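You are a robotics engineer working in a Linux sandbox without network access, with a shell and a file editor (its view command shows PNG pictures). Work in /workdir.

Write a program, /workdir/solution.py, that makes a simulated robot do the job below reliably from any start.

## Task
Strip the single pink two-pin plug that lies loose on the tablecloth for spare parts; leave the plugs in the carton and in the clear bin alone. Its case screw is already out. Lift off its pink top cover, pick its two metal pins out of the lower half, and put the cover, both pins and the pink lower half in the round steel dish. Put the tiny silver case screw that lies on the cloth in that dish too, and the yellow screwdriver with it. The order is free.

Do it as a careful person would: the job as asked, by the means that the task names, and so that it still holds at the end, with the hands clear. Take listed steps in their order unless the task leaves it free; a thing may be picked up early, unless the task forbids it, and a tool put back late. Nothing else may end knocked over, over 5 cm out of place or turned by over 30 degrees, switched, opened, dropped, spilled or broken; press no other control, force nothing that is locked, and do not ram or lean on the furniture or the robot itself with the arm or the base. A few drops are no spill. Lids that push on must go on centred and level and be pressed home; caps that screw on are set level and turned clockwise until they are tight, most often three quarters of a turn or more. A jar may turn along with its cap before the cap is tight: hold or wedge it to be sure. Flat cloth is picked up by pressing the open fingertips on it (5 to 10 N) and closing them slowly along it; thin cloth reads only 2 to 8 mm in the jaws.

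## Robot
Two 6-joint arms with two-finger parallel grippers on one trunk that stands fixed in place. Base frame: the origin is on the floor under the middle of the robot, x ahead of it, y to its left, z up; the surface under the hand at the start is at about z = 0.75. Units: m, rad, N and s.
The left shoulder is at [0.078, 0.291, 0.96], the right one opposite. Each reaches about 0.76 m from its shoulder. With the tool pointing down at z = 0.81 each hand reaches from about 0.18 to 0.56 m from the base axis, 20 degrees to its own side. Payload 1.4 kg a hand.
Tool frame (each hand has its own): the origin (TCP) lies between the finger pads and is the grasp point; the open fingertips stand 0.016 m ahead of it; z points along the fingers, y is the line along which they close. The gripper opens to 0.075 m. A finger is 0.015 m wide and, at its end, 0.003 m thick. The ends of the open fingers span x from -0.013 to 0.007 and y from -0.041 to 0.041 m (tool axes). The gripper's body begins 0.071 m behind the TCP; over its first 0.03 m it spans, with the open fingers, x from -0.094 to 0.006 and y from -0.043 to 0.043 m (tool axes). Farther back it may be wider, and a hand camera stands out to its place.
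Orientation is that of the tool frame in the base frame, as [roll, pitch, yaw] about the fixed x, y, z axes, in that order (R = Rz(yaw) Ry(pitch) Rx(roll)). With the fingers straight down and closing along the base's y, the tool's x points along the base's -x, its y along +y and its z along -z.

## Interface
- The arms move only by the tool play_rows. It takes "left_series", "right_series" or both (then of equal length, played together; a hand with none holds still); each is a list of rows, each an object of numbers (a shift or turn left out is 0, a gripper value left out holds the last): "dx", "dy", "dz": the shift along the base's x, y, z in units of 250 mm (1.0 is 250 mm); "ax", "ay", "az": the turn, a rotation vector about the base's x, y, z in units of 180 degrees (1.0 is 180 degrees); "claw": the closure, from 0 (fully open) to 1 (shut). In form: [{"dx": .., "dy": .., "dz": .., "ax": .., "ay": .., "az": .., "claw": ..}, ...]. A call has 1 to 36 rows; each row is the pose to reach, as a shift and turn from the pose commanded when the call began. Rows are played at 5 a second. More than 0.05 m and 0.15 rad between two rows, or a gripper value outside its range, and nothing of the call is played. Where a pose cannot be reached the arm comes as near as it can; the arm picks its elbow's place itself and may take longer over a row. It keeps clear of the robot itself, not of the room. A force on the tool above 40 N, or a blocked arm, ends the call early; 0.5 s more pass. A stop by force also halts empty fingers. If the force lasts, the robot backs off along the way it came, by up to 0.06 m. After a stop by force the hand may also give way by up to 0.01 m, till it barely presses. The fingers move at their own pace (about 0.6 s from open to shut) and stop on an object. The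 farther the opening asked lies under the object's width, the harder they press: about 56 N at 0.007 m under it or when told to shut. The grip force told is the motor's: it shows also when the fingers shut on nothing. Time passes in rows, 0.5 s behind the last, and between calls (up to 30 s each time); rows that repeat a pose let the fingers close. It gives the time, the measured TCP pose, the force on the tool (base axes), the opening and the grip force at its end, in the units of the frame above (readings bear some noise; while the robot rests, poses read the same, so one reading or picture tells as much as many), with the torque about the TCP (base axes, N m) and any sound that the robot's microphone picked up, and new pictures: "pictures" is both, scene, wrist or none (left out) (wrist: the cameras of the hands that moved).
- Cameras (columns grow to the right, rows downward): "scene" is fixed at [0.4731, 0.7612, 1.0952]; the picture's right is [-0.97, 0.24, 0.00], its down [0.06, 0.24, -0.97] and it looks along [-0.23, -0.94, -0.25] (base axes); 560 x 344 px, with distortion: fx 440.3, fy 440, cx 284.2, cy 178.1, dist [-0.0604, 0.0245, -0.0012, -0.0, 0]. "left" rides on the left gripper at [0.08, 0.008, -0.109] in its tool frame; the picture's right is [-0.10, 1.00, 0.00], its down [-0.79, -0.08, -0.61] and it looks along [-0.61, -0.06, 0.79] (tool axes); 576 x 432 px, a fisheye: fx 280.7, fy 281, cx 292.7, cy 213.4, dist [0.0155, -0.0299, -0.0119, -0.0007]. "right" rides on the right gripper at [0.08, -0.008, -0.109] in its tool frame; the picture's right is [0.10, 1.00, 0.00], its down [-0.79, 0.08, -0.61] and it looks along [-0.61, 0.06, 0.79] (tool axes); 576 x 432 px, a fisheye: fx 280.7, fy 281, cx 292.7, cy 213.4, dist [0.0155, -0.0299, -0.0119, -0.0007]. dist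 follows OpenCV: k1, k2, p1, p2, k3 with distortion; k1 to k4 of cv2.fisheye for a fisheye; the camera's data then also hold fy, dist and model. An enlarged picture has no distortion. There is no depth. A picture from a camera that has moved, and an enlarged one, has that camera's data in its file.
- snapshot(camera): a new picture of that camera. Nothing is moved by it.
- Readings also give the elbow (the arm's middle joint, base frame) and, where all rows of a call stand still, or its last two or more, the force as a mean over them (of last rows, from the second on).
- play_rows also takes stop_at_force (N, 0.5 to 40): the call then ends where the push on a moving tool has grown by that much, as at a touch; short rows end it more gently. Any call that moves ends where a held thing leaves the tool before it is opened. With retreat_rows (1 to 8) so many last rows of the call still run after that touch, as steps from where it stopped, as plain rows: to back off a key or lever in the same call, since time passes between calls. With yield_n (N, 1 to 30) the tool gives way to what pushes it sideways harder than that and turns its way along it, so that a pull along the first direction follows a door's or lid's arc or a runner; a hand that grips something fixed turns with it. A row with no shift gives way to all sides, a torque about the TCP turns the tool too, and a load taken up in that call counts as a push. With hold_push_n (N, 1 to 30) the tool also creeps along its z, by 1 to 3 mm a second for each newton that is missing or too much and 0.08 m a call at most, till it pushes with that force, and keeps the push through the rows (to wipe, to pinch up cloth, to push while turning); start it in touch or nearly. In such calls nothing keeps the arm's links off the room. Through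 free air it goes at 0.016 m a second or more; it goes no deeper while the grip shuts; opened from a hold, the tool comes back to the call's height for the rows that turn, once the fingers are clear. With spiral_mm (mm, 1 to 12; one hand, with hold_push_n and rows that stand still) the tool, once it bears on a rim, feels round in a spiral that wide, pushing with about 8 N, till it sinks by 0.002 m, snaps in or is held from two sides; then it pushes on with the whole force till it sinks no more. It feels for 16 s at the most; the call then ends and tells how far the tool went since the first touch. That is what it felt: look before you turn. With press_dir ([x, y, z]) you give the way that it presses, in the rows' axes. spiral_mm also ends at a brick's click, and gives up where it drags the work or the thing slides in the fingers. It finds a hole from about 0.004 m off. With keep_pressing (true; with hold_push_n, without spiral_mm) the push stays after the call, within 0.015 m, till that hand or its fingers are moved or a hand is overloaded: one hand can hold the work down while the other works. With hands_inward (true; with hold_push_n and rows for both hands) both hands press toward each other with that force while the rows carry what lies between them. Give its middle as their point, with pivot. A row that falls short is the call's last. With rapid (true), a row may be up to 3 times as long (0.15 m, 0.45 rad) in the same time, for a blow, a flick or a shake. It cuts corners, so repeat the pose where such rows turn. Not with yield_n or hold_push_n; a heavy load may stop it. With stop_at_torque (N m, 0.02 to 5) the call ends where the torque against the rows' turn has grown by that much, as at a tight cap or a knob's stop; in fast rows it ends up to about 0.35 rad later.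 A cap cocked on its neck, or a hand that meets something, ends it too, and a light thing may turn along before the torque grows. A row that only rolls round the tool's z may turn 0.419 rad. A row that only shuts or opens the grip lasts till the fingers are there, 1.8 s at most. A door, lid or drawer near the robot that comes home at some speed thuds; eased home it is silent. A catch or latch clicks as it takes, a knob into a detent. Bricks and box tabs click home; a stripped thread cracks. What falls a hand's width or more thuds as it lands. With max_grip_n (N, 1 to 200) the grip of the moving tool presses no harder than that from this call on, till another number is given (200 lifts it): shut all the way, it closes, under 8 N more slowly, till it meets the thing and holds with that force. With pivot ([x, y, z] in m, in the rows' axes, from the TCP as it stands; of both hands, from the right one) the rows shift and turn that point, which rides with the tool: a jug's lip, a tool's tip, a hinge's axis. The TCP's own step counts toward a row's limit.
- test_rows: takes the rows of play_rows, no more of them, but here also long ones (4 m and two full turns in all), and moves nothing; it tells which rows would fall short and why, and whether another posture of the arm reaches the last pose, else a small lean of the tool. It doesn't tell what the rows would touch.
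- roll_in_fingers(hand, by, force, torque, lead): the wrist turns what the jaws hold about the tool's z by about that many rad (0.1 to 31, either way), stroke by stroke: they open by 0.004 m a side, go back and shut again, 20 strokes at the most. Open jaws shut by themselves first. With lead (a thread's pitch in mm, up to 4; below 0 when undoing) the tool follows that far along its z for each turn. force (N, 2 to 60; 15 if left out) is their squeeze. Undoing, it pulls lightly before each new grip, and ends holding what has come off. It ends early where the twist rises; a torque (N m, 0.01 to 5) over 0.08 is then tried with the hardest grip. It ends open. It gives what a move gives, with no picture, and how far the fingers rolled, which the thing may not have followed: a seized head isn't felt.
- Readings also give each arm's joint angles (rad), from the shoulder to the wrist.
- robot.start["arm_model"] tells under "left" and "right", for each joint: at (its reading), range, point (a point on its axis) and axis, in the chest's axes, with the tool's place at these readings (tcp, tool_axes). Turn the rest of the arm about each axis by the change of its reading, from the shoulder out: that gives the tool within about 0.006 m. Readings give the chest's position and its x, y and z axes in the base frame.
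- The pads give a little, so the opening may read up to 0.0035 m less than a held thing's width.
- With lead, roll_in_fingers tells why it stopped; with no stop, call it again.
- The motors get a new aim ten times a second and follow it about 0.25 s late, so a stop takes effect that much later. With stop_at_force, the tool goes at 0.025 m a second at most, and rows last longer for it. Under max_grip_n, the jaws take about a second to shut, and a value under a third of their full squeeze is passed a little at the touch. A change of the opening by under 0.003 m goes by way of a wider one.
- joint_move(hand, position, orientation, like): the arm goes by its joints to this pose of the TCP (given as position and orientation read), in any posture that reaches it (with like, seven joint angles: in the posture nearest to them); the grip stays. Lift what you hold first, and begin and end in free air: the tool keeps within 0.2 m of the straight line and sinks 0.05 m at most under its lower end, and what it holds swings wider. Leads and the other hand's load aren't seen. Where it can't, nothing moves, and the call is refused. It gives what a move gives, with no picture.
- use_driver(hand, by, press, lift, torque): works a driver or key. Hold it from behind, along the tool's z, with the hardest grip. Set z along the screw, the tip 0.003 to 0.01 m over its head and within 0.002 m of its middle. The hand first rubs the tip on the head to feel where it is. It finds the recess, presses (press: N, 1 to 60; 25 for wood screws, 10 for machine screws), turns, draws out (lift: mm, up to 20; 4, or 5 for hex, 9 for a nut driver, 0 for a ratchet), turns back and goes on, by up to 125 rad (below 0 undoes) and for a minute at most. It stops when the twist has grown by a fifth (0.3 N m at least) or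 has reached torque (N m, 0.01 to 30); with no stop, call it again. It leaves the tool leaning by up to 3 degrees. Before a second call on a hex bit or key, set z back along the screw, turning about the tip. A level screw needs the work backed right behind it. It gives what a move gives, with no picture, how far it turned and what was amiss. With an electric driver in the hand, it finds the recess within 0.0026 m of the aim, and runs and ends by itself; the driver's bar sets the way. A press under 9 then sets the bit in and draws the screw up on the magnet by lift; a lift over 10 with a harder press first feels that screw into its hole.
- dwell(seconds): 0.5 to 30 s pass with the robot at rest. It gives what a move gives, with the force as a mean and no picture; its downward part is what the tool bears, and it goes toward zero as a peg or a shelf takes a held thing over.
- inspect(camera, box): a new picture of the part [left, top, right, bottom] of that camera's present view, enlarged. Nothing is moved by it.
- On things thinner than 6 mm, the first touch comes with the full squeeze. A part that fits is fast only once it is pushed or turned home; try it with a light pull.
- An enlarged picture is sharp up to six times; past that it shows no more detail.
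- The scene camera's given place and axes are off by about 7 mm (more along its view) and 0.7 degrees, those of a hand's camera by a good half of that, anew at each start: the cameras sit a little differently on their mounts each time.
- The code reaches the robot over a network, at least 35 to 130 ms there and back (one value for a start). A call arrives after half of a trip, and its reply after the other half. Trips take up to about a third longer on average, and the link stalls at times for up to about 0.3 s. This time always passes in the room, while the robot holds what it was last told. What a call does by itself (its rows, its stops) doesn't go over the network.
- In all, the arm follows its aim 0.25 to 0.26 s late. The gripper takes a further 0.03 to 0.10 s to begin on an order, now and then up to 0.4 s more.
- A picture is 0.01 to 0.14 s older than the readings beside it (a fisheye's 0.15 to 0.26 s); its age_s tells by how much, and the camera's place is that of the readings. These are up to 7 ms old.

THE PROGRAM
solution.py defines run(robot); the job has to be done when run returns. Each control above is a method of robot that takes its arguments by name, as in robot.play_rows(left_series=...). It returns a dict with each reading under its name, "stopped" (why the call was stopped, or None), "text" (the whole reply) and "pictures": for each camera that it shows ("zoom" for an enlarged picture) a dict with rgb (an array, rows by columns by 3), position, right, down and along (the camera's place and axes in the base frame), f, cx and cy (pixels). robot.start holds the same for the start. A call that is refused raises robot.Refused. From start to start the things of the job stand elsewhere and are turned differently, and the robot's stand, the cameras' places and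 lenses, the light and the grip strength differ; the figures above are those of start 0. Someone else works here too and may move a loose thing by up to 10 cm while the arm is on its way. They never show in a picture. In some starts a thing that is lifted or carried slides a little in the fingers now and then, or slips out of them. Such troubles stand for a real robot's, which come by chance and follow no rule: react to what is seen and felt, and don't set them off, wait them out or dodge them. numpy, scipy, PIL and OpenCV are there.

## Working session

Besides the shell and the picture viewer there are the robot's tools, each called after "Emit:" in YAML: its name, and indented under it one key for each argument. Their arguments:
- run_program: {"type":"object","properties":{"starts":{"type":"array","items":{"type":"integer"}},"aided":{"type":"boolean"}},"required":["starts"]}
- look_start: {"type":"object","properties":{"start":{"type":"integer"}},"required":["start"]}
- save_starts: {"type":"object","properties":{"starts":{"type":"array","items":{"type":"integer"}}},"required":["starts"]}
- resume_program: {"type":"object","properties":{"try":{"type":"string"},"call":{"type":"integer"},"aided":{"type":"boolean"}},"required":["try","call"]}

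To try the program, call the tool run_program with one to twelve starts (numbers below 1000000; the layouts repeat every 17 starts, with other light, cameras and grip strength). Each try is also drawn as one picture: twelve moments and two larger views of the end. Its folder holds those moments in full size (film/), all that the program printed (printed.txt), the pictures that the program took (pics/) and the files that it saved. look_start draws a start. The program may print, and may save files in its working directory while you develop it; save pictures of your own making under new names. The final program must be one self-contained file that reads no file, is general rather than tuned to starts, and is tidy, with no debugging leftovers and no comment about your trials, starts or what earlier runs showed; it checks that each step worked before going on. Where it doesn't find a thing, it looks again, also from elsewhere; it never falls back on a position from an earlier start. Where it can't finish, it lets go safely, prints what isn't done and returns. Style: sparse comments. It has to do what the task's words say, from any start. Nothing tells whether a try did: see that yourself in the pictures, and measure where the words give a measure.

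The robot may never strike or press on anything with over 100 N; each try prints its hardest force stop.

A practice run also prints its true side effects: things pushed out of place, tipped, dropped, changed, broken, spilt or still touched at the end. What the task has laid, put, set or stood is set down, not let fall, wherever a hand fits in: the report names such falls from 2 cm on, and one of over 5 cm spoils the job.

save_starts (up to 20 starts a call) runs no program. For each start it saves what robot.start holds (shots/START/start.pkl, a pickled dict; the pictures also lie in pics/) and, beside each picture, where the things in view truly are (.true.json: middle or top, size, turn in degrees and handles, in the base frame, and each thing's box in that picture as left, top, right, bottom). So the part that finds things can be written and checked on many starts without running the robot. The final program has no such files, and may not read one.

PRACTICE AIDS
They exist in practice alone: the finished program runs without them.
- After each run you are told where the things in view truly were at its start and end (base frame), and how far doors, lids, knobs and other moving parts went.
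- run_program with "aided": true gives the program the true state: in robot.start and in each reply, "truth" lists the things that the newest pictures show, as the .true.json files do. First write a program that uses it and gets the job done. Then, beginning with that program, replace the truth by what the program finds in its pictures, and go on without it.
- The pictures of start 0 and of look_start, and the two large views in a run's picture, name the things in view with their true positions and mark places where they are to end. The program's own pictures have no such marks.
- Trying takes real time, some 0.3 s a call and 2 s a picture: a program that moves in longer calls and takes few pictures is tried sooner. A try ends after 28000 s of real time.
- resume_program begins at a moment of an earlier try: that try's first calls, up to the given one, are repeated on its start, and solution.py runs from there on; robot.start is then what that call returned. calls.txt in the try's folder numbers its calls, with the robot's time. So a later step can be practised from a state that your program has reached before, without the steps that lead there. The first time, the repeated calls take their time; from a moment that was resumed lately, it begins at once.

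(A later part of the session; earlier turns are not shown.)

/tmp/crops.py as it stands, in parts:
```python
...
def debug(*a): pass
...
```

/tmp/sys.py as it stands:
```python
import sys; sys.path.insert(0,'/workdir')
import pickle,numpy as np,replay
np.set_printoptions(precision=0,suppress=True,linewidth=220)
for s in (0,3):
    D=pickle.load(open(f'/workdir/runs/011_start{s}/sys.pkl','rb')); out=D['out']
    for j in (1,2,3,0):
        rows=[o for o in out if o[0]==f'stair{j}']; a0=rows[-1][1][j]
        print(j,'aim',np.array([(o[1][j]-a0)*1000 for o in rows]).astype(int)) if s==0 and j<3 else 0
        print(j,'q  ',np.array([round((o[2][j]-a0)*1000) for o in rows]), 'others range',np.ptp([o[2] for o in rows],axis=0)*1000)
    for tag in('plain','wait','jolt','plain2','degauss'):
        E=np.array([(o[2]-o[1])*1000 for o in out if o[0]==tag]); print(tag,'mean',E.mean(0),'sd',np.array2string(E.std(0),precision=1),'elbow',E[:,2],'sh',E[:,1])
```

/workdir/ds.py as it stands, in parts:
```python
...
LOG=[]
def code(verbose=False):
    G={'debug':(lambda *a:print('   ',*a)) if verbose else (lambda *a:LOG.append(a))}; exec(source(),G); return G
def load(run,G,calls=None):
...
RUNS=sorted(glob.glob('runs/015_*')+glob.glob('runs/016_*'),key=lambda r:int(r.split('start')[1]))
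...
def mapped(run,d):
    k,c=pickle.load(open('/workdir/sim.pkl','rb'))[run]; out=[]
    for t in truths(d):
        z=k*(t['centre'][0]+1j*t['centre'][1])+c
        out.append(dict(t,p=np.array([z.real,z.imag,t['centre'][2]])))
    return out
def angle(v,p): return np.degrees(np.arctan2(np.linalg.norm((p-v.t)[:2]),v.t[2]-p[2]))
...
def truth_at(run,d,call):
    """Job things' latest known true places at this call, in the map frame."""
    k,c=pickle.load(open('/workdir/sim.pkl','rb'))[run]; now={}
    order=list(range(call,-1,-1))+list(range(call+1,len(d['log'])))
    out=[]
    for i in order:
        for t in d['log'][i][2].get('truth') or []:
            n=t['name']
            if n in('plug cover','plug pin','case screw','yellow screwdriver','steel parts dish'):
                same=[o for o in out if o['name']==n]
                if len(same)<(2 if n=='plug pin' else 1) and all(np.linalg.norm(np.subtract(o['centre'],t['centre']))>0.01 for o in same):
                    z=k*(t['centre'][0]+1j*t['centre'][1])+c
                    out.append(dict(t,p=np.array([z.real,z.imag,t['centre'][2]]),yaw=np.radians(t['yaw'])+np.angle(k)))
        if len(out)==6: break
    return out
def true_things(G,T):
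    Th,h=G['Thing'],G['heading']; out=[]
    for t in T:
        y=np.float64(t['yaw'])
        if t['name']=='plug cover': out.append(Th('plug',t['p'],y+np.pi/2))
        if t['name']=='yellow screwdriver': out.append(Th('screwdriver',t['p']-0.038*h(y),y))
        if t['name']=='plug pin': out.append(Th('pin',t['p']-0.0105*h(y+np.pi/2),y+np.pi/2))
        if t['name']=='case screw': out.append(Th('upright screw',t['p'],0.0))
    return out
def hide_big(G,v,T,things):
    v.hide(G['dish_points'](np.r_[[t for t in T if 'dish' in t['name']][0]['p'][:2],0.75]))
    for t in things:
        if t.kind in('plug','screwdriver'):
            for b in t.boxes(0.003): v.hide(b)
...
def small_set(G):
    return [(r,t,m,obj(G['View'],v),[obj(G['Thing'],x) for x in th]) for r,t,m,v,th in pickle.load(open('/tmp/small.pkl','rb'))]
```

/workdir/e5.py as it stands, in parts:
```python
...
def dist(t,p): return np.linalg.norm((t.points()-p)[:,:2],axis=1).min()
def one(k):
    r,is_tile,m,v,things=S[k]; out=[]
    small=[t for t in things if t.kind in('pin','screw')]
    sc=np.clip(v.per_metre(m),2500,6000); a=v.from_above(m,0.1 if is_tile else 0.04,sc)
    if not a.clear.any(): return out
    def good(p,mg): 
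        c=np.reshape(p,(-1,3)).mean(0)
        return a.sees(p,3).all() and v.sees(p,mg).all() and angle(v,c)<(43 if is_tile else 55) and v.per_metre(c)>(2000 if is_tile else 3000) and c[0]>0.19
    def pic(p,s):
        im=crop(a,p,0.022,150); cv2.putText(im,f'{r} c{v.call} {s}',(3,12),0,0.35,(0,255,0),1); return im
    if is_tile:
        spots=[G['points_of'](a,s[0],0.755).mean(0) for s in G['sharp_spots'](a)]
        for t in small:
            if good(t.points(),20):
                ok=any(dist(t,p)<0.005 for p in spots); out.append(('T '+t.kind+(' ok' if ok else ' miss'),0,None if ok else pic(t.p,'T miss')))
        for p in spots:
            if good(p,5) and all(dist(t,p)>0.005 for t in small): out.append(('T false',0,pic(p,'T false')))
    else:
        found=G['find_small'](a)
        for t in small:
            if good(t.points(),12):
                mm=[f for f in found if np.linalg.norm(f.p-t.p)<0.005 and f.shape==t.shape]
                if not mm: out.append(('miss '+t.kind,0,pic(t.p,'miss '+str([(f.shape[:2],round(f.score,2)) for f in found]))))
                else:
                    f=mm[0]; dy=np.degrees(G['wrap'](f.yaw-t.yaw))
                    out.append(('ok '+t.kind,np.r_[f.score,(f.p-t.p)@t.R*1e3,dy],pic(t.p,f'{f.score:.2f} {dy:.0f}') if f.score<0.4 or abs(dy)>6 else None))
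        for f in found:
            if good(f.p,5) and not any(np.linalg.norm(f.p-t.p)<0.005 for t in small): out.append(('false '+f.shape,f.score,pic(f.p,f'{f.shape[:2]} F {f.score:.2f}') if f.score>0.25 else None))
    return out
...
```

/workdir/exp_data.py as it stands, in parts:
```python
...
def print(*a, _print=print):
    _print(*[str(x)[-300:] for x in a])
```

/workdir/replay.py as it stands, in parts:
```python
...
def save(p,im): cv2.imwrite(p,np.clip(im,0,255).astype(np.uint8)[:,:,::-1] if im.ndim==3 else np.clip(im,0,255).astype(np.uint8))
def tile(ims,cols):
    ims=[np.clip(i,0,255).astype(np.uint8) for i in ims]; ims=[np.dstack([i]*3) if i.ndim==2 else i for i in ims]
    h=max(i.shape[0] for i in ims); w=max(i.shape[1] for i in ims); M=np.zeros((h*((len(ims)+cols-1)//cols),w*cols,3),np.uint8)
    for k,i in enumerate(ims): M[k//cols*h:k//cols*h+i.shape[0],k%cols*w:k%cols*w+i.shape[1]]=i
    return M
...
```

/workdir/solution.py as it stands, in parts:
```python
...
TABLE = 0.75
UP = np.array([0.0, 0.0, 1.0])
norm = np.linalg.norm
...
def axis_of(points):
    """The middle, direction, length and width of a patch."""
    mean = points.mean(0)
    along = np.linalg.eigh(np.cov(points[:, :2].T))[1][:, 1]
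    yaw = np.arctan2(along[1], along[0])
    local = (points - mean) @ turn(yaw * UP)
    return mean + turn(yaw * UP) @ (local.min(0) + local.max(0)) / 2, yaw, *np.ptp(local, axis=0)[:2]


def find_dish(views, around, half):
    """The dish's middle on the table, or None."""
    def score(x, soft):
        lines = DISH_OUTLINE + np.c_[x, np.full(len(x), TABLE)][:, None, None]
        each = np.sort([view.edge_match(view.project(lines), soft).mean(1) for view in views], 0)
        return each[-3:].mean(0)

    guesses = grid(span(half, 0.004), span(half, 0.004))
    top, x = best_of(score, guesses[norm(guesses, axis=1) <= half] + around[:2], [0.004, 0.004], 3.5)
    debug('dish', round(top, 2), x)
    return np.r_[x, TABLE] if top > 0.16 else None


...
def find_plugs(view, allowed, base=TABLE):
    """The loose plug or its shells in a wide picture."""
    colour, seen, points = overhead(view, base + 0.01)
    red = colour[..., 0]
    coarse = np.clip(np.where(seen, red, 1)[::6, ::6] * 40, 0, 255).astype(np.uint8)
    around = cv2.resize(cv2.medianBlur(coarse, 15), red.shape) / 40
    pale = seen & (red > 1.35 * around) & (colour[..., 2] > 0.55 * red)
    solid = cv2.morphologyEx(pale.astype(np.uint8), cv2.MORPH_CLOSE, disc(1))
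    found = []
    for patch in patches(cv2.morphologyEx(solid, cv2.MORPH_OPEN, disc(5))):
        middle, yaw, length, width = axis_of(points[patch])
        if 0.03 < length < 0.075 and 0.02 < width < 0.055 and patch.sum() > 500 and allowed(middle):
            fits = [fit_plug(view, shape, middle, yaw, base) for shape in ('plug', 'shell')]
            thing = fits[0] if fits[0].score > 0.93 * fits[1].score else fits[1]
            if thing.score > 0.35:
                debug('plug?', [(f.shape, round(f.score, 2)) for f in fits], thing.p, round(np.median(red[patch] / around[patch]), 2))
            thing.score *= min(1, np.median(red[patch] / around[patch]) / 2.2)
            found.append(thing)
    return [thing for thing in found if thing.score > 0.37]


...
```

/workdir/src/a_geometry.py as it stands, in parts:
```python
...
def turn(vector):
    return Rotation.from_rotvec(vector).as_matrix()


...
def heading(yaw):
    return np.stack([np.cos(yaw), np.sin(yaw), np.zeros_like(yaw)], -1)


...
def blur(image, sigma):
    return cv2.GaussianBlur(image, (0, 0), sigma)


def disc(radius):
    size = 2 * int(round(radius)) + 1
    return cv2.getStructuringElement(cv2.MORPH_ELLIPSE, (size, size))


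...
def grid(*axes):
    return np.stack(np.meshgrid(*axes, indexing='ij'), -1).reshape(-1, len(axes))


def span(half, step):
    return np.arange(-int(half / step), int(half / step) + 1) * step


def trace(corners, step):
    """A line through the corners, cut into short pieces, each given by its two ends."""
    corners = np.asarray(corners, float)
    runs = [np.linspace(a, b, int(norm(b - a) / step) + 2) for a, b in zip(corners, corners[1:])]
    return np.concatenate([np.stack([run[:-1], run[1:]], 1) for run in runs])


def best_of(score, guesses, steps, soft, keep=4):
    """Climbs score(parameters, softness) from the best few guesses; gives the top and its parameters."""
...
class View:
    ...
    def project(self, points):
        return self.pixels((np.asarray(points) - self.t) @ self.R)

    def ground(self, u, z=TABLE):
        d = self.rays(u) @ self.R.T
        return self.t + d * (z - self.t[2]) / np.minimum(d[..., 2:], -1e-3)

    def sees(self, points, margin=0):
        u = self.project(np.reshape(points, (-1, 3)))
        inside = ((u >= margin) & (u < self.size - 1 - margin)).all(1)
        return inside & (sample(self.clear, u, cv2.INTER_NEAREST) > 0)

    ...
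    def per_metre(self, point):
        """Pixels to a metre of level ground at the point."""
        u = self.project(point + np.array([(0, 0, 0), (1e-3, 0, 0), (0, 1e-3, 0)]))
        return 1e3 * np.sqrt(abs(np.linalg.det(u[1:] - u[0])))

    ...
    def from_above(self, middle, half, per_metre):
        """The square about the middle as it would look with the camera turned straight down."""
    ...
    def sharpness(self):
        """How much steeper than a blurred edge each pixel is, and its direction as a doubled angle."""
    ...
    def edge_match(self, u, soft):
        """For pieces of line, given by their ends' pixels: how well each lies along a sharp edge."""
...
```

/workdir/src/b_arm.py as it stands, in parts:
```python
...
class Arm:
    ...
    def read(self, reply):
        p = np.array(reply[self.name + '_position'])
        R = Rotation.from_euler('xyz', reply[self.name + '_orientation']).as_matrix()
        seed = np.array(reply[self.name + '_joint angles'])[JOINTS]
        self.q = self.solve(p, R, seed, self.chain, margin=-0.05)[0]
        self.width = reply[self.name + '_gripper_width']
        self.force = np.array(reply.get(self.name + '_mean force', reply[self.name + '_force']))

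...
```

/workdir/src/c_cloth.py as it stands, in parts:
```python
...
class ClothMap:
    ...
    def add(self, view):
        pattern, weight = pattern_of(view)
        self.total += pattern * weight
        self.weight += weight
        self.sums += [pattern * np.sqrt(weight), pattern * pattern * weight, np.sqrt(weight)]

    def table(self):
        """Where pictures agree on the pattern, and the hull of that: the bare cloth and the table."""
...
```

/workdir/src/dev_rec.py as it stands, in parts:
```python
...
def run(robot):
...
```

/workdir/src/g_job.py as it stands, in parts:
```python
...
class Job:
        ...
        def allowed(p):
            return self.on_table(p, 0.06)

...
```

View /tmp/a.png

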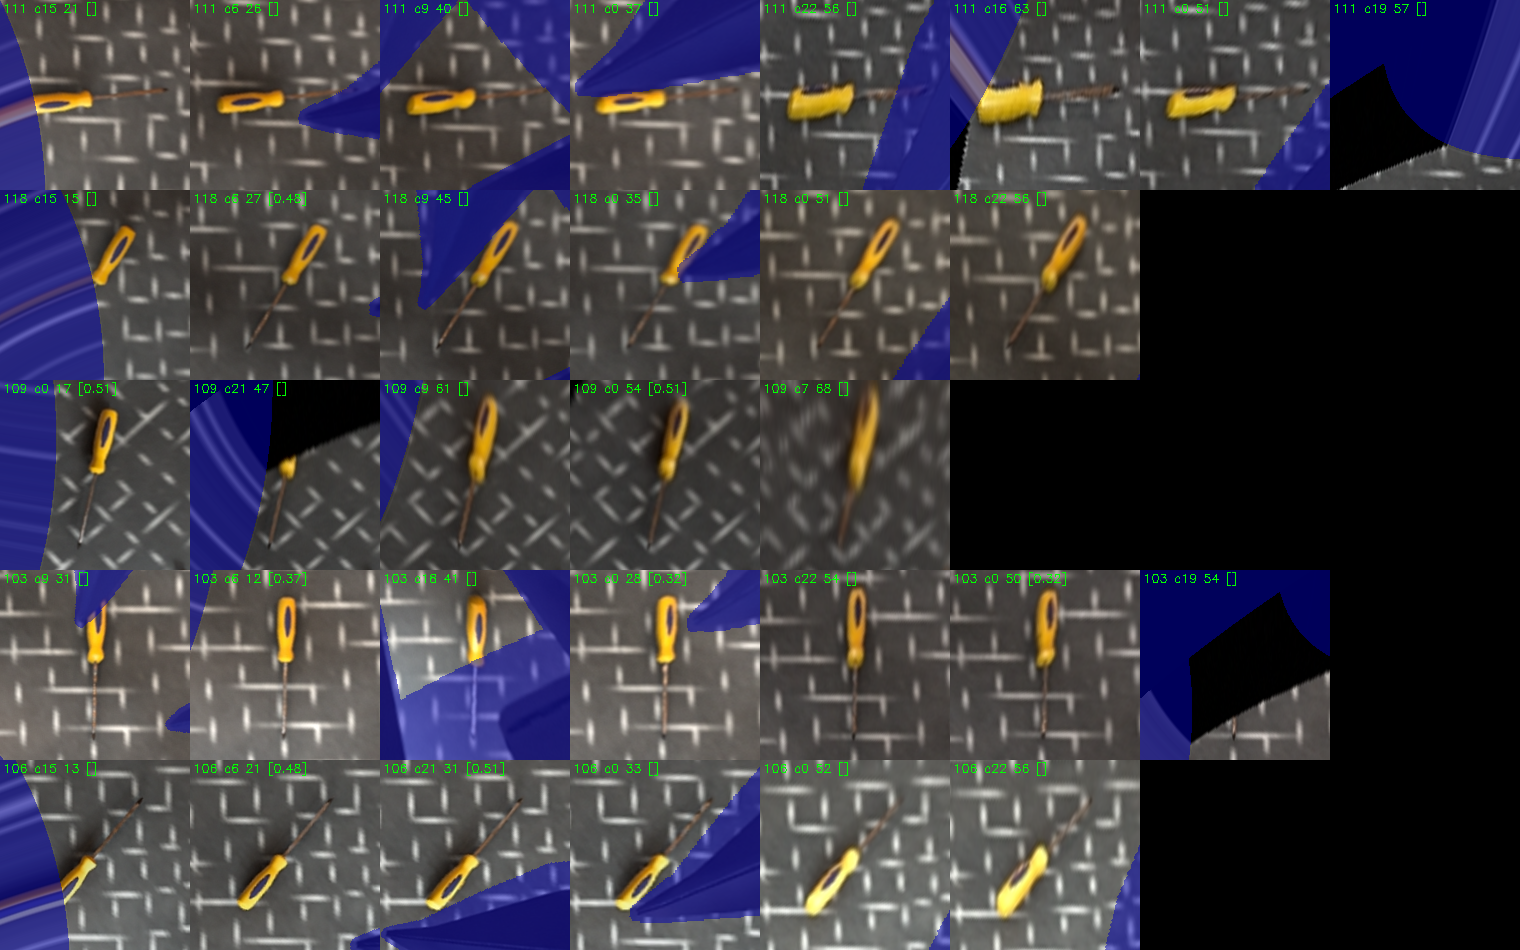

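```bash
cd /workdir && cat > src/d_things.py <<'E'
RIM, RIM_RADIUS = TABLE + 0.042, 0.075
FLOOR, FLOOR_RADIUS = TABLE + 0.014, 0.0635
# Boxes (from x, to x, half width, bottom, top) about the place where a thing is gripped.
# A shell is the cover or the lower half by itself.
SHAPES = {'plug': [(-0.0215, 0.0215, 0.014, 0, 0.016)],
          'shell': [(-0.0215, 0.0215, 0.014, 0, 0.008)],
          'pin': [(-0.004, 0.004, 0.003, 0, 0.009), (0.004, 0.025, 0.001, 0, 0.007)],
          'flat pin': [(-0.004, 0.004, 0.0045, 0, 0.006), (0.004, 0.025, 0.0032, 0, 0.004)],
          'screw': [(-0.0075, 0.0075, 0.0025, 0, 0.005)],
          'upright screw': [(-0.0025, 0.0025, 0.0025, 0, 0.015)],
          'screwdriver': [(-0.0325, 0.0325, 0.0085, 0, 0.017), (0.0325, 0.1085, 0.002, 0.0065, 0.0105)]}


def outline(side, step):
    """A clockwise outline from the corners (x, half width, height) of one side, all in mm."""
    side = np.array(side) * 1e-3
    return trace(np.r_[side, side[::-1] * [1, -1, 1], side[:1]], step * 1e-3)


PLUG_SIDE = [(-21.3, 12), (-17, 9.8), (-12.8, 9), (-8.5, 10.3), (-3.5, 13.8), (21.3, 13.8)]
OUTLINES = {'plug': outline([(x, y, 15.6) for x, y in PLUG_SIDE], 2),
            'shell': outline([(x, y, 7.6) for x, y in PLUG_SIDE], 2),
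            'pin': outline([(-4, 3, 6.8), (4, 3, 6.8), (4, 0.75, 6.5), (24, 0.75, 6.5)], 1),
            'flat pin': outline([(-4, 3.5, 5.8), (4, 3.5, 5.8), (4, 3.1, 3.7), (24, 3.1, 3.7)], 1),
            'screw': outline([(-7.3, 1.2, 1.2), (5.5, 1.2, 2.4), (5.5, 2.6, 2.5), (6.8, 2.6, 2.5), (7.5, 1, 2.5)], 0.7)}
CIRCLE = trace(heading(np.linspace(0, 2 * np.pi, 49)), 1)
DISH_OUTLINE = np.r_[CIRCLE * RIM_RADIUS + (RIM - TABLE) * UP, CIRCLE * FLOOR_RADIUS + 0.012 * UP]


class Thing:
    def __init__(self, shape, p, yaw, score=1.0, base=TABLE):
        self.shape, self.score = shape, score
        self.kind = 'shell' if shape == 'plug' else shape.split()[-1]
        self.p, self.yaw = np.r_[p[:2], base], yaw
        self.R = turn(yaw * UP)
        self.height = SHAPES[shape][0][-1]

    def points(self, step=0.003):
        boxes = [grid(np.linspace(a, b, int((b - a) / step) + 2), np.linspace(-w, w, int(2 * w / step) + 2), (low, high))
                 for a, b, w, low, high in SHAPES[self.shape]]
        return self.p + np.concatenate(boxes) @ self.R.T

    def boxes(self, grow):
        return [self.p + grid((a - grow, b + grow), (-w - grow, w + grow), (low, high + grow)) @ self.R.T
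                for a, b, w, low, high in SHAPES[self.shape]]

    def distance(self, points):
        """How far the points lie from the thing, seen from above."""
        return norm((np.asarray(points)[..., None, :] - self.points(0.008))[..., :2], axis=-1).min(-1)


def dish_points(dish):
    return dish + np.r_[CIRCLE[:, 0] * (RIM_RADIUS + 0.002) + (RIM - TABLE) * UP, CIRCLE[:, 0] * 0.068]


def near_part(view, z):
    """The near part of a wide picture from above, a millimetre to the pixel, and its colours against the cloth's."""
    half = min(1.5 * (view.t[2] - TABLE), 0.36)
    above = view.from_above(np.r_[view.t[:2] + 0.5 * half * view.R[:2, 2], z], half, 1000)
    rgb = above.rgb.astype(np.float32) + 4
    greyish = (above.clear > 0) & (rgb.min(2) > 0.55 * rgb.max(2))
    return above, np.moveaxis(rgb / (np.median(rgb[greyish], 0) if greyish.any() else 255), -1, 0)


def patches(mask, close, trim):
    """The connected parts of the mask, with gaps and spurs of up to these radii gone."""
    solid = cv2.morphologyEx(mask.astype(np.uint8), cv2.MORPH_CLOSE, disc(close))
    count, labels, stats, _ = cv2.connectedComponentsWithStats(cv2.morphologyEx(solid, cv2.MORPH_OPEN, disc(trim)))
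    return [labels == k for k in range(1, count) if stats[k, cv2.CC_STAT_AREA] > 30]


def points_of(view, mask, z):
    return view.ground(np.argwhere(mask)[:, ::-1], z)


def axis_of(points):
    """The middle, direction, length and width of a patch."""
    mean = points.mean(0)
    along = np.linalg.eigh(np.cov(points[:, :2].T))[1][:, 1]
    yaw = np.arctan2(along[1], along[0])
    local = (points - mean) @ turn(yaw * UP)
    return mean + turn(yaw * UP) @ (local.min(0) + local.max(0)) / 2, yaw, *np.ptp(local, axis=0)[:2]


def find_dish(views, around, half):
    """The dish's middle on the table, or None."""
    def score(x, soft):
        lines = DISH_OUTLINE + np.c_[x, np.full(len(x), TABLE)][:, None, None]
        each = np.sort([view.edge_match(view.project(lines), soft).mean(1) for view in views], 0)
        return each[-3:].mean(0)

    guesses = grid(span(half, 0.004), span(half, 0.004))
    top, x = best_of(score, guesses[norm(guesses, axis=1) <= half] + around[:2], [0.004, 0.004], 3.5)
    debug('dish', round(top, 2), x)
    return np.r_[x, TABLE] if top > 0.16 else None


def fit_lines(view, shape, lines, guesses, steps, base):
    """The thing whose lines, shifted and turned by about one of the guesses (x, y, yaw), best lie on edges."""
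    def score(x, soft):
        moved = lines.reshape(-1, 3) @ turn(-x[:, 2:] * UP) + np.c_[x[:, :2], np.full(len(x), base)][:, None]
        top = moved.reshape(len(x), *lines.shape)
        match = view.edge_match(view.project(top), soft)
        if 'screw' not in shape:
            along, sight = top[:, :, 1] - top[:, :, 0], view.t - top[:, :, 0]
            facing = along[..., 0] * sight[..., 1] > along[..., 1] * sight[..., 0]
            foot = view.edge_match(view.project(top * [1, 1, 0] + (base + 0.0004) * UP), soft)
            match = np.where(facing, 0.4 * match + 0.6 * foot, match)
        return match.mean(1)

    soft = max(0.75 * steps[0] * view.per_metre(np.r_[guesses[0, :2], base]), 1.5)
    top, x = best_of(score, guesses, steps, soft, keep=3)
    return Thing(shape, x, x[2], top, base)


def fit_shapes(view, shapes, middle, yaws, slack, step, base):
    """Each of the shapes fitted to the picture about the point in its middle."""
    fits = []
    for shape in shapes:
        near = view.ground(view.project(middle), base + 0.6 * SHAPES[shape][0][-1])
        guesses = grid(near[0] + span(slack, step), near[1] + span(slack, step), np.r_[yaws, yaws + np.pi])
        fits.append(fit_lines(view, shape, OUTLINES[shape], guesses, [step, step, yaws[1] - yaws[0]], base))
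    return fits


def find_shells(view, allowed):
    """The loose plug or its shells in a wide picture."""
    above, (red, _, blue) = near_part(view, TABLE + 0.01)
    coarse = np.clip(np.where(above.clear, red, 1)[::6, ::6] * 40, 0, 255).astype(np.uint8)
    contrast = red / (cv2.resize(cv2.medianBlur(coarse, 15), red.shape) / 40 + 0.01)
    found = []
    for patch in patches((above.clear > 0) & (contrast > 1.35) & (blue > 0.55 * red), 1, 5):
        middle, yaw, length, width = axis_of(points_of(above, patch, TABLE + 0.01))
        if 0.03 < length < 0.075 and 0.02 < width < 0.055 and patch.sum() > 500 and allowed(middle):
            plug, shell = fit_shapes(view, ('plug', 'shell'), middle, yaw + span(0.8, 0.15), 0.0061, 0.002, TABLE)
            thing = plug if plug.score > 0.93 * shell.score else shell
            if thing.score > 0.35:
                debug('plug?', round(plug.score, 2), round(shell.score, 2), thing.p, round(np.median(contrast[patch]), 2))
            thing.score *= min(1, np.median(contrast[patch]) / 2.2)
            found.append(thing)
    return [thing for thing in found if thing.score > 0.45]


def find_screwdrivers(view, allowed, base=TABLE):
    """Yellow handles in a wide picture; a handle is thinnest near its shaft."""
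    above, (red, green, blue) = near_part(view, base + 0.0085)
    inner = cv2.erode(above.clear, disc(2), borderValue=0)
    found = []
    for patch in patches((above.clear > 0) & (blue < 0.55 * green) & (green > 0.6 * red) & (red > 0.9), 5, 2):
        points = points_of(above, patch, base + 0.0085)
        middle, yaw, length, width = axis_of(points)
        if 0.052 < length < 0.085 and 0.013 < width < 0.03 and len(points) > 620 and inner[patch].all() and allowed(middle):
            along = (points - middle) @ heading(yaw)
            neck = np.sum(np.abs(along + 0.02) < 0.006) - np.sum(np.abs(along - 0.02) < 0.006)
            found.append(Thing('screwdriver', middle, yaw + np.pi * (neck < 0), 1 / (1 + view.slope(middle)), base))
    return found


def sharp_spots(view, base=TABLE):
    """Small sharp patches in a close view from above, as (mask, whether seen whole)."""
    mm = view.per_metre(view.ground(view.size / 2, base)) * 1e-3
    sharp = view.sharpness()[0] * cv2.erode(view.clear, disc(2))
    dense = blur(sharp, 0.5 * mm)
    level = 0.06 + 3 * blur(np.minimum(sharp, 0.15), 12 * mm)
    standing_out = blur(dense, 0.6 * mm) > 1.6 * level
    inner = cv2.erode(view.clear, disc(mm + 2), borderValue=0)
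    return [(spot, inner[spot].all()) for spot in patches(dense > level, 1.2 * mm, 0)
            if spot.sum() > 4 * mm * mm and standing_out[spot].any() and np.ptp(np.argwhere(spot), axis=0).max() < 70 * mm]


def fit_upright_screw(view, spot, base):
    heads = np.unique(np.round(points_of(view, spot, base + 0.014) / 0.0005), axis=0) * 0.0005
    slope, away = view.slope(heads.mean(0)) + 0.01, np.arctan2(*(heads.mean(0) - view.t)[1::-1])
    near = CIRCLE[::2][CIRCLE[::2, :, 0].mean(1) < 0]
    rings = [near * radius + z * UP for radius, z in ((0.0026, 0.013), (0.0021, 0.0143), (-0.0024, 0.0143))]
    shank = [trace([(0, y, 0), (0, y, max(0.013 - 0.003 / slope, 0.001))], 0.0006 / slope) for y in (-0.0012, 0.0012)]
    guesses = np.c_[heads[:, :2], np.full(len(heads), away)]
    return fit_lines(view, 'upright screw', np.concatenate(rings + shank), guesses, [0.0005, 0.0005, 0.01], base)


def find_small(view, base=TABLE):
    """The pins and screws in a close view from above."""
    rgb = blur(view.rgb.astype(np.float32), 1.5) + 4
    red, green, blue = np.moveaxis(rgb / np.median(rgb[view.clear > 0], 0), -1, 0)
    brassy = (blue < 0.62 * red) & (green > 0.6 * red) & (blue < 0.8 * green)
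    mm = view.per_metre(view.ground(view.size / 2, base)) * 1e-3
    found = []
    for spot, whole in sharp_spots(view, base):
        filled = cv2.morphologyEx(spot.astype(np.uint8), cv2.MORPH_CLOSE, disc(3 * mm)) > 0
        blocks = [block for block in patches(filled & brassy, mm, 1.8 * mm) if 28 < block.sum() / mm ** 2 < 150]
        middle, yaw, length, width = axis_of(points_of(view, spot, base + 0.004))
        groups = [fit_shapes(view, ('pin', 'flat pin'), points_of(view, block, base + 0.005).mean(0),
                             np.arange(0, np.pi, 0.05), 0.0017, 0.0008, base) for block in blocks]
        if whole and not blocks and length < 0.03 and width < 0.011:
            groups.append([fit_upright_screw(view, spot, base),
                           *fit_shapes(view, ['screw'], middle, yaw + span(0.21, 0.1), 0.0031, 0.0006, base)])
        for fits in groups:
            debug('small?', [(fit.shape, round(fit.score, 2)) for fit in fits], fits[0].p)
        found += [max(fits, key=lambda fit: fit.score) for fits in groups]
    return [thing for thing in found if thing.score > SMALL_SCORE]


SMALL_SCORE = 0.0
E
sed -i "s/f.shape==t.shape\]/f.kind==t.kind]/; s/out.append(('ok '+t.kind/out.append(('ok '+f.shape/" e5.py
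sed -i "s/if t.kind in('plug','screwdriver')/if t.kind in('shell','screwdriver')/" ds.py
export OMP_NUM_THREADS=1; sed -i 's/^def one(k):/def one(k):\n    if S[k][1] and len(sys.argv)>1: return []/' e5.py; time python3 e5.py close
cat > e7.py <<'E'
from ds import *
import multiprocessing as mp
G=code()
def one(run):
    d,V=load(run,G); out=[]
    for v in V:
        if v.dist is None or run.endswith('107') and v.call in(25,111): continue
        t=[x for x in true_things(G,truth_at(run,d,v.call)) if x.kind=='screwdriver'][0]
        for f in G['find_screwdrivers'](v,lambda p:True):
            out.append((int(run[-3:]),v.call,angle(v,f.p),*((f.p-t.p)@t.R*1e3)[:2],np.degrees(G['wrap'](f.yaw-t.yaw))))
    return out
with mp.Pool(2) as P: R=np.array(sum(P.map(one,RUNS),[]))
np.set_printoptions(precision=1)
ok=np.abs(R[:,3:]).max(1)<9
print([int(((R[:,0]==r)&(R[:,1]<24)&ok).sum()) for r in range(102,119)],len(R)); print(R[~ok]); print(np.percentile(R[ok&(R[:,2]<45),3:],[0,10,50,90,100],axis=0))
E
time python3 e7.py
```

```text
false flat pin 1 [0.23, 0.23, 0.23, 0.23, 0.23]
false pin 2 [0.15, 0.17, 0.27, 0.36, 0.38]
false screw 14 [0.15, 0.16, 0.19, 0.27, 0.28]
false upright screw 2 [0.12, 0.12, 0.13, 0.13, 0.14]
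ok pin 47 [[0.33, 0.41, 0.48, 0.6, 0.69], [-2.41, -1.53, 0.18, 1.74, 2.84], [-4.02, -1.6, 0.38, 2.34, 3.16], [0.0, 0.0, 0.0, 0.0, 0.0], [-5.44, -3.88, 0.1, 2.19, 5.93]]
ok upright screw 15 [[0.53, 0.59, 0.7, 0.73, 0.73], [-1.31, -1.27, 0.03, 1.47, 1.64], [-2.58, -0.76, 0.35, 1.23, 2.05], [0.0, 0.0, 0.0, 0.0, 0.0], [-118.08, -98.42, -36.34, 96.89, 174.24]]
[2, 1, 2, 5, 1, 5, 3, 1, 4, 2, 4, 4, 0, 0, 3, 3, 1] 109
[[ 102.   111.    55.4    8.   548.6   53. ]
 [ 103.     0.    27.7   -0.8    0.2 -177.1]
 [ 104.     0.    41.5   -1.3    0.6  176.6]
 [ 104.     6.    36.4   -0.6   -0.8  177.8]
 [ 104.    21.    40.2   -1.2   -0.4  179.2]
 [ 104.    63.    41.8   -0.6   -0.7  179.2]
 [ 105.     0.    25.2   -2.     0.2  177.9]
 [ 106.     0.    33.6    1.5    1.4  176.6]
 [ 106.    21.    31.1    1.     0.5  176.5]
 [ 106.   123.    46.7    1.4    0.6  178. ]
 [ 107.    18.    40.7   -0.8    1.2  176.8]
 [ 109.    10.    35.1  867.1   41.7 -166.1]
 [ 114.     0.    44.7   -0.1   -0.8  179.5]
 [ 114.    12.    43.6   -1.2    0.1 -179. ]
 [ 114.    15.    37.4   -0.3    0.2 -178.8]
 [ 114.    25.    45.8   -1.9    0.2  179.9]
 [ 114.    56.    45.9   -0.9    0.2 -179. ]
 [ 115.     0.    41.4   -2.2   -0.4  179.8]
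 [ 115.     6.    36.2   -0.8   -1.3 -174.6]
 [ 115.    12.    36.2   -1.2   -1.7 -176.6]
 [ 115.    15.    41.8   -0.2   -2.2 -176.9]
 [ 115.    19.    47.4    1.    -1.2  176.1]
 [ 115.    25.    32.6   -1.1   -1.1 -179.3]
 [ 115.    62.    49.8    0.1   -1.8  177.4]
 [ 115.    67.    49.7   -0.    -2.1  177.5]
 [ 115.    83.    27.    -0.3   -0.7 -177.6]
 [ 115.    96.    47.3    0.8   -1.9  177.9]
 [ 116.    82.    58.8   -2.9   -1.8 -177.4]
 [ 116.    82.    55.2  254.4  493.7 -159.7]
 [ 117.     0.    49.7    0.7    1.6  173.9]
 [ 117.     6.    26.9   -0.6   -0.2  177.4]
 [ 117.    90.    53.4    1.2   -1.4 -176.2]
 [ 118.     0.    49.9   -9.1  238.9    4.1]
 [ 118.    56.    45.1   -1.9    0.4 -179.9]]
[[-2.5 -2.5 -3.2]
 [-1.6 -0.9 -0.9]
 [-0.2  0.   0.2]
 [ 0.7  0.5  1.1]
 [ 1.2  1.1  2.9]]
real	1m41.017s
user	2m36.243s
sys	0m22.402s

real	2m1.352s
user	2m31.358s
sys	0m13.927s
```

```bash
cd /workdir && cat > e8.py <<'E'
from ds import *
G=code(); S=small_set(G); ims=[]; done=set()
for r,is_tile,m,v,things in S:
    for t in things:
        if t.kind=='pin' and not is_tile and (r,v.t[0]) not in done and v.sees(t.points(),12).all() and v.per_metre(t.p)>4500 and len(ims)<8 and int(r)%2:
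            done.add((r,v.t[0])); a=v.from_above(m,0.04,np.clip(v.per_metre(m),2500,6000))
            for f in G['find_small'](a):
                if f.kind=='pin' and np.linalg.norm(f.p-t.p)<0.006:
                    b=v.from_above(f.p+0.01*f.R[:,0]+[0,0,.004],0.019,10000); im=b.rgb.copy()
                    L=G['OUTLINES']['pin']@f.R.T+f.p
                    for P,c in((L,(0,255,0)),(L*[1,1,0]+[0,0,.7504],(255,0,0))):
                        for u in b.project(P.mean(1)): cv2.circle(im,tuple(int(round(x)) for x in u),1,c,-1)
                    cv2.putText(im,f'{r} {f.score:.2f} {round(angle(v,t.p))}',(3,12),0,0.5,(0,255,0),1); ims.append(im)
for r,c in ((102,111),(109,10),(116,82),(118,0)):
    d,V=load(RUNS[r-102],G,calls=[c]); t=[x for x in true_things(G,truth_at(RUNS[r-102],d,c)) if x.kind=='screwdriver'][0]
    for v in V:
        for f in G['find_screwdrivers'](v,lambda p:True):
            if np.linalg.norm(f.p-t.p)>0.05:
                im=v.from_above(f.p,0.095,2000).rgb.copy(); cv2.putText(im,f'{r} {f.p.round(2)}',(3,12),0,0.5,(0,255,0),1); ims.append(im)
save('/tmp/a.png',tile(ims,4))
E
python3 e8.py
```

```text
(no output)
```

View /tmp/a.png

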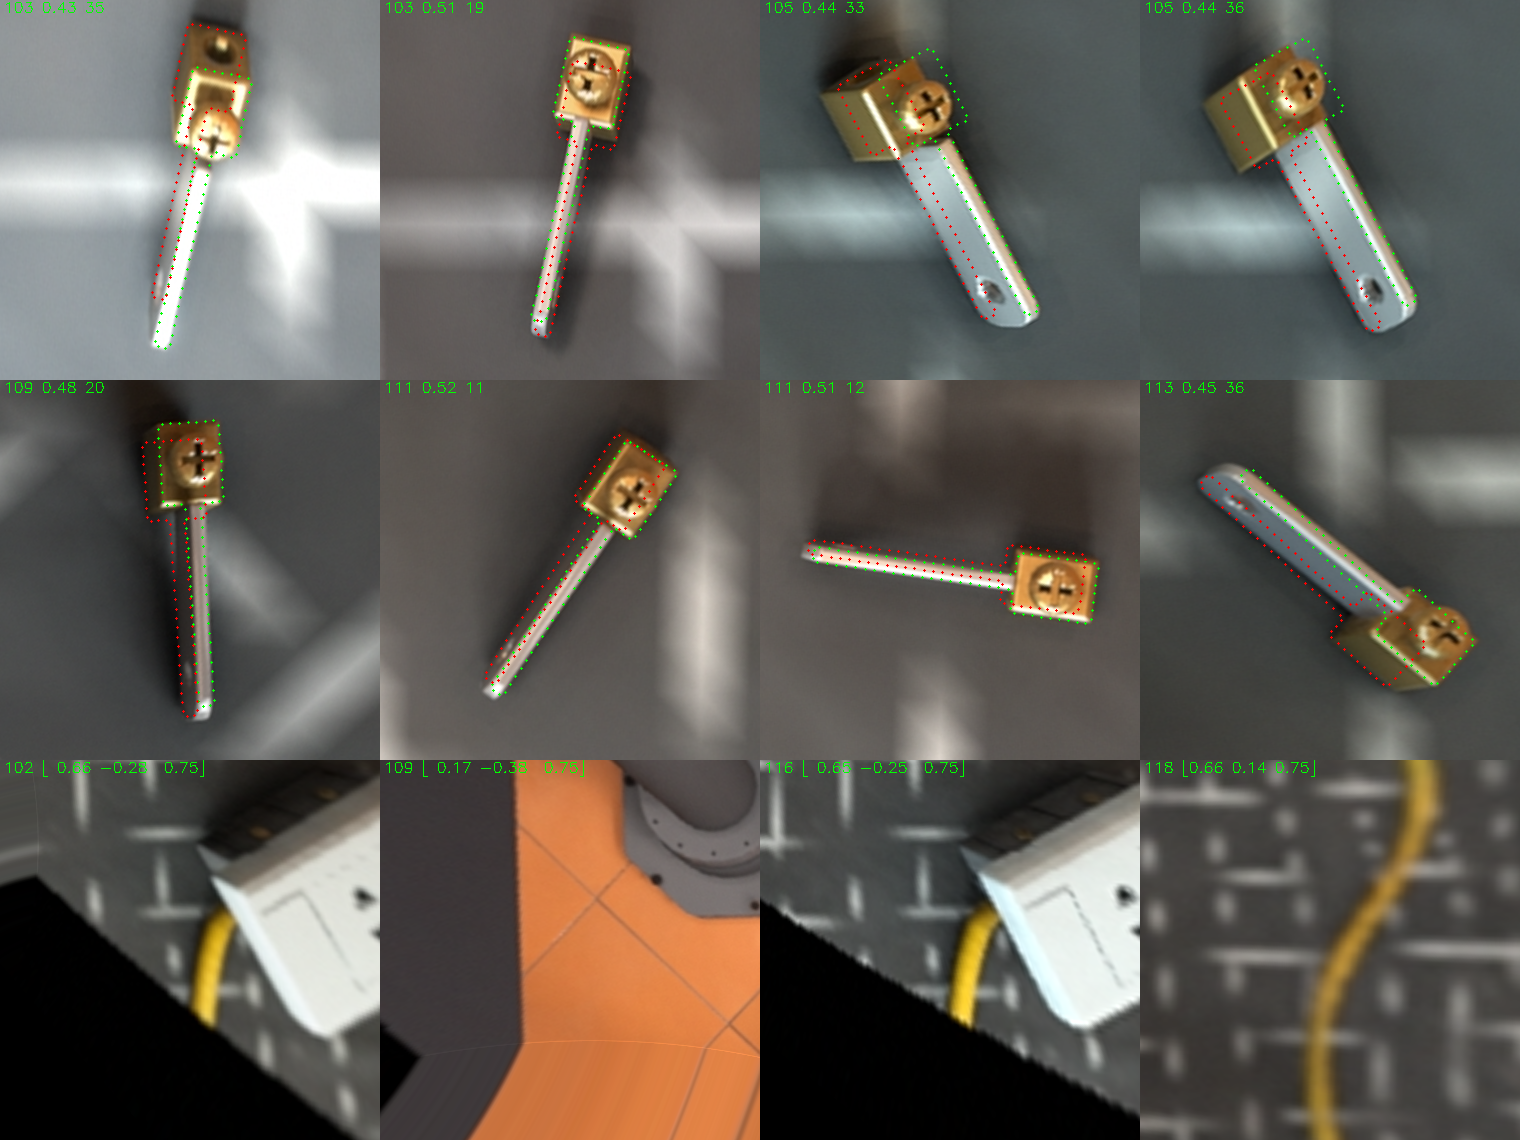

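```bash
cd /workdir && python3 - <<'E'
p='src/d_things.py'; s=open(p).read()
a=s.index('def find_screwdrivers'); b=s.index('def sharp_spots')
s=s[:a]+'''def find_handles(view, allowed, base=TABLE):
    """Yellow handles in a wide picture, which seldom shows at which end the shaft is."""
    above, (red, green, blue) = near_part(view, base + 0.0085)
    inner = cv2.erode(above.clear, disc(2), borderValue=0)
    found = []
    for patch in patches((above.clear > 0) & (blue < 0.55 * green) & (green > 0.6 * red) & (red > 0.9), 5, 2):
        middle, yaw, length, width = axis_of(points_of(above, patch, base + 0.0085))
        if 0.052 < length < 0.08 and 0.014 < width < 0.03 and patch.sum() > 680 and inner[patch].all() and allowed(middle):
            found.append(Thing('screwdriver', middle, yaw, 1 / (1 + view.slope(middle)), base))
    return found


def find_shaft(view, handle):
    """The screwdriver with its shaft at the end where a close view from above shows it, or None."""
    fit, = fit_shapes(view, ['screwdriver'], handle.p + 0.01 * UP, handle.yaw + span(0.07, 0.015), 0.0021, 0.001, TABLE)
    debug('shaft', round(fit.score, 2))
    return Thing('screwdriver', handle.p, fit.yaw) if fit.score > 0.2 else None


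'''+s[b:]
s=s.replace("""(7.5, 1, 2.5)], 0.7)}""","""(7.5, 1, 2.5)], 0.7),
            'screwdriver': outline([(36, 1.7, 8.5), (85, 1.7, 8.5)], 2)}""")
open(p,'w').write(s)
E
cat > e7.py <<'E'
from ds import *
import multiprocessing as mp
G=code()
def one(run):
    d,V=load(run,G); out=[]
    for v in V:
        if v.dist is not None or run.endswith('107') and (v.call<42 or 111<=v.call<115): continue
        t=[x for x in true_things(G,truth_at(run,d,v.call)) if x.kind=='screwdriver'][0]
        P=t.p+np.linspace(-0.085,0.085,18)[:,None]*t.R[:,0]+[0,0,.0085]; vis=v.sees(P)
        if vis[12:].mean()>0.6 and v.per_metre(P[-3])>1800 and angle(v,t.p)<55:
            a=v.from_above(t.p+[0,0,.0085],0.09,2500); LOG.clear(); f=G['find_shaft'](a,t); s=LOG[-1][1]
            x=G['Thing']('screwdriver',t.p+0.03*t.R[:,1],t.yaw); G['find_shaft'](a,x)
            out.append((int(run[-3:]),v.call,angle(v,t.p),v.per_metre(P[-3])/1e3,vis[12:].mean(),s,np.degrees(G['wrap'](f.yaw-t.yaw)) if f else 999,LOG[-1][1]))
    return out[:3]
with mp.Pool(2) as P: R=np.array(sum(P.map(one,RUNS),[]))
np.set_printoptions(precision=2); print(R)
E
time python3 e7.py
```

```text
[[102.    38.    30.73   3.06   1.     0.64   0.69   0.08]
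 [102.    40.    30.73   3.43   1.     0.63   0.76   0.08]
 [102.    42.    30.73   3.28   1.     0.63   0.6    0.09]
 [103.    38.    29.95   3.03   1.     0.57   0.02   0.1 ]
 [103.    62.    25.08   3.05   1.     0.52  -0.48   0.1 ]
 [103.    64.    25.08   4.11   0.83   0.49   0.15   0.02]
 [104.    66.    41.65   1.94   1.     0.57  -2.47   0.18]
 [104.    68.    41.65   2.35   1.     0.57   1.32   0.23]
 [104.    69.    41.65   2.25   1.     0.57  -2.36   0.22]
 [105.    46.    38.35   3.3    1.     0.43   1.75   0.03]
 [105.    49.    38.35   3.82   1.     0.45   0.97   0.02]
 [105.    50.    38.35   4.47   0.67   0.38  -0.1    0.04]
 [106.    35.    39.09   3.27   0.67   0.49   0.42   0.03]
 [106.    36.    39.09   4.23   0.67   0.49   0.45   0.03]
 [106.    37.    39.09   4.23   0.67   0.49   0.42   0.03]
 [107.    54.    25.9    1.87   1.     0.49  -0.52   0.04]
 [107.    55.    25.9    2.35   1.     0.51  -0.46   0.  ]
 [107.    56.    25.9    2.31   1.     0.5   -0.53   0.  ]
 [108.    40.    54.52   2.37   0.67   0.36   1.07   0.03]
 [108.    42.    54.52   2.62   1.     0.58  -0.15   0.04]
 [109.    35.    39.13   1.89   1.     0.54  -0.13   0.03]
 [109.    36.    39.13   2.33   1.     0.53  -0.19   0.03]
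 [109.    37.    39.13   2.11   1.     0.55  -0.06   0.03]
 [110.    39.    28.82   1.93   1.     0.66   0.46   0.08]
 [110.    40.    28.82   4.13   1.     0.63   0.4    0.04]
 [110.    41.    28.82   2.74   1.     0.66   0.41   0.09]
 [111.    38.    36.43   1.99   1.     0.53  -0.34   0.02]
 [111.    40.    36.43   1.91   1.     0.52  -0.3    0.02]
 [111.    41.    36.43   1.86   1.     0.52  -0.3    0.02]
 [112.    83.    26.52   2.53   1.     0.68  -0.33   0.11]
 [113.    44.    44.01   1.93   1.     0.63   0.21   0.19]
 [113.    46.    44.01   3.4    1.     0.64   0.07   0.14]
 [113.    54.    44.01   2.33   1.     0.62   0.3    0.06]
 [114.    33.    45.57   3.19   0.83   0.52   0.5    0.03]
 [114.    34.    45.57   4.29   1.     0.55   0.32   0.03]
 [114.    37.    45.57   4.27   1.     0.55   0.32   0.02]
 [115.    30.    32.39   2.31   1.     0.51   0.4    0.06]
 [115.    42.    32.39   2.87   1.     0.55   0.58   0.05]
 [116.    38.    36.81   3.61   1.     0.6    0.96   0.03]
 [116.    41.    36.81   4.25   1.     0.58   1.07   0.02]
 [116.    42.    36.81   4.35   1.     0.57   1.07   0.03]
 [117.    55.    38.23   3.24   1.     0.65   0.25   0.07]
 [117.    57.    38.23   3.55   1.     0.65   0.35   0.1 ]
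 [117.    60.    38.23   4.06   0.83   0.64   0.8    0.1 ]
 [118.    33.    43.2    2.36   1.     0.53   2.22   0.03]
 [118.    66.    44.95   3.03   1.     0.51  -0.21   0.03]
 [118.    68.    44.95   2.73   0.67   0.37  -0.31   0.02]]
real	0m41.210s
user	0m58.545s
sys	0m5.086s
```

```bash
cd /workdir && sed -i 's/if fit.score > 0.2 else None/if fit.score > 0.27 else None/' src/d_things.py && cat > e9.py <<'E'
from ds import *
G=code(); ims=[]
for i in (0,2,7,8,11,16):
    run=RUNS[i]; d,V=load(run,G,calls=range(24)); V=[v for v in V if v.dist is not None]
    m=G['ClothMap'](V); bare,hull=m.table()
    im=np.dstack([np.clip(m.total/(m.weight+1e-9)*40+100,0,255)]*3); im[...,1]+=50*bare; im[...,2]+=50*hull
    im=im.astype(np.uint8)
    for t in mapped(run,d):
        if t['p'][2]>0.74: cv2.circle(im,tuple(int(x) for x in G['cells_of'](t['p'])[::-1]),5,(255,0,0) if t['p'][2]>0.79 else (255,255,0),-1)
    for s in(-1,1): cv2.circle(im,tuple(int(x) for x in G['cells_of'](np.array([0.06,0.3*s,0]))[::-1]),int(0.62/0.0015),(255,255,255),1)
    ims.append(cv2.resize(im[::-1,::-1],None,fx=.5,fy=.5,interpolation=cv2.INTER_AREA))
save('/tmp/a.png',tile(ims,3))
E
python3 e9.py
```

```text
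(no output)
```

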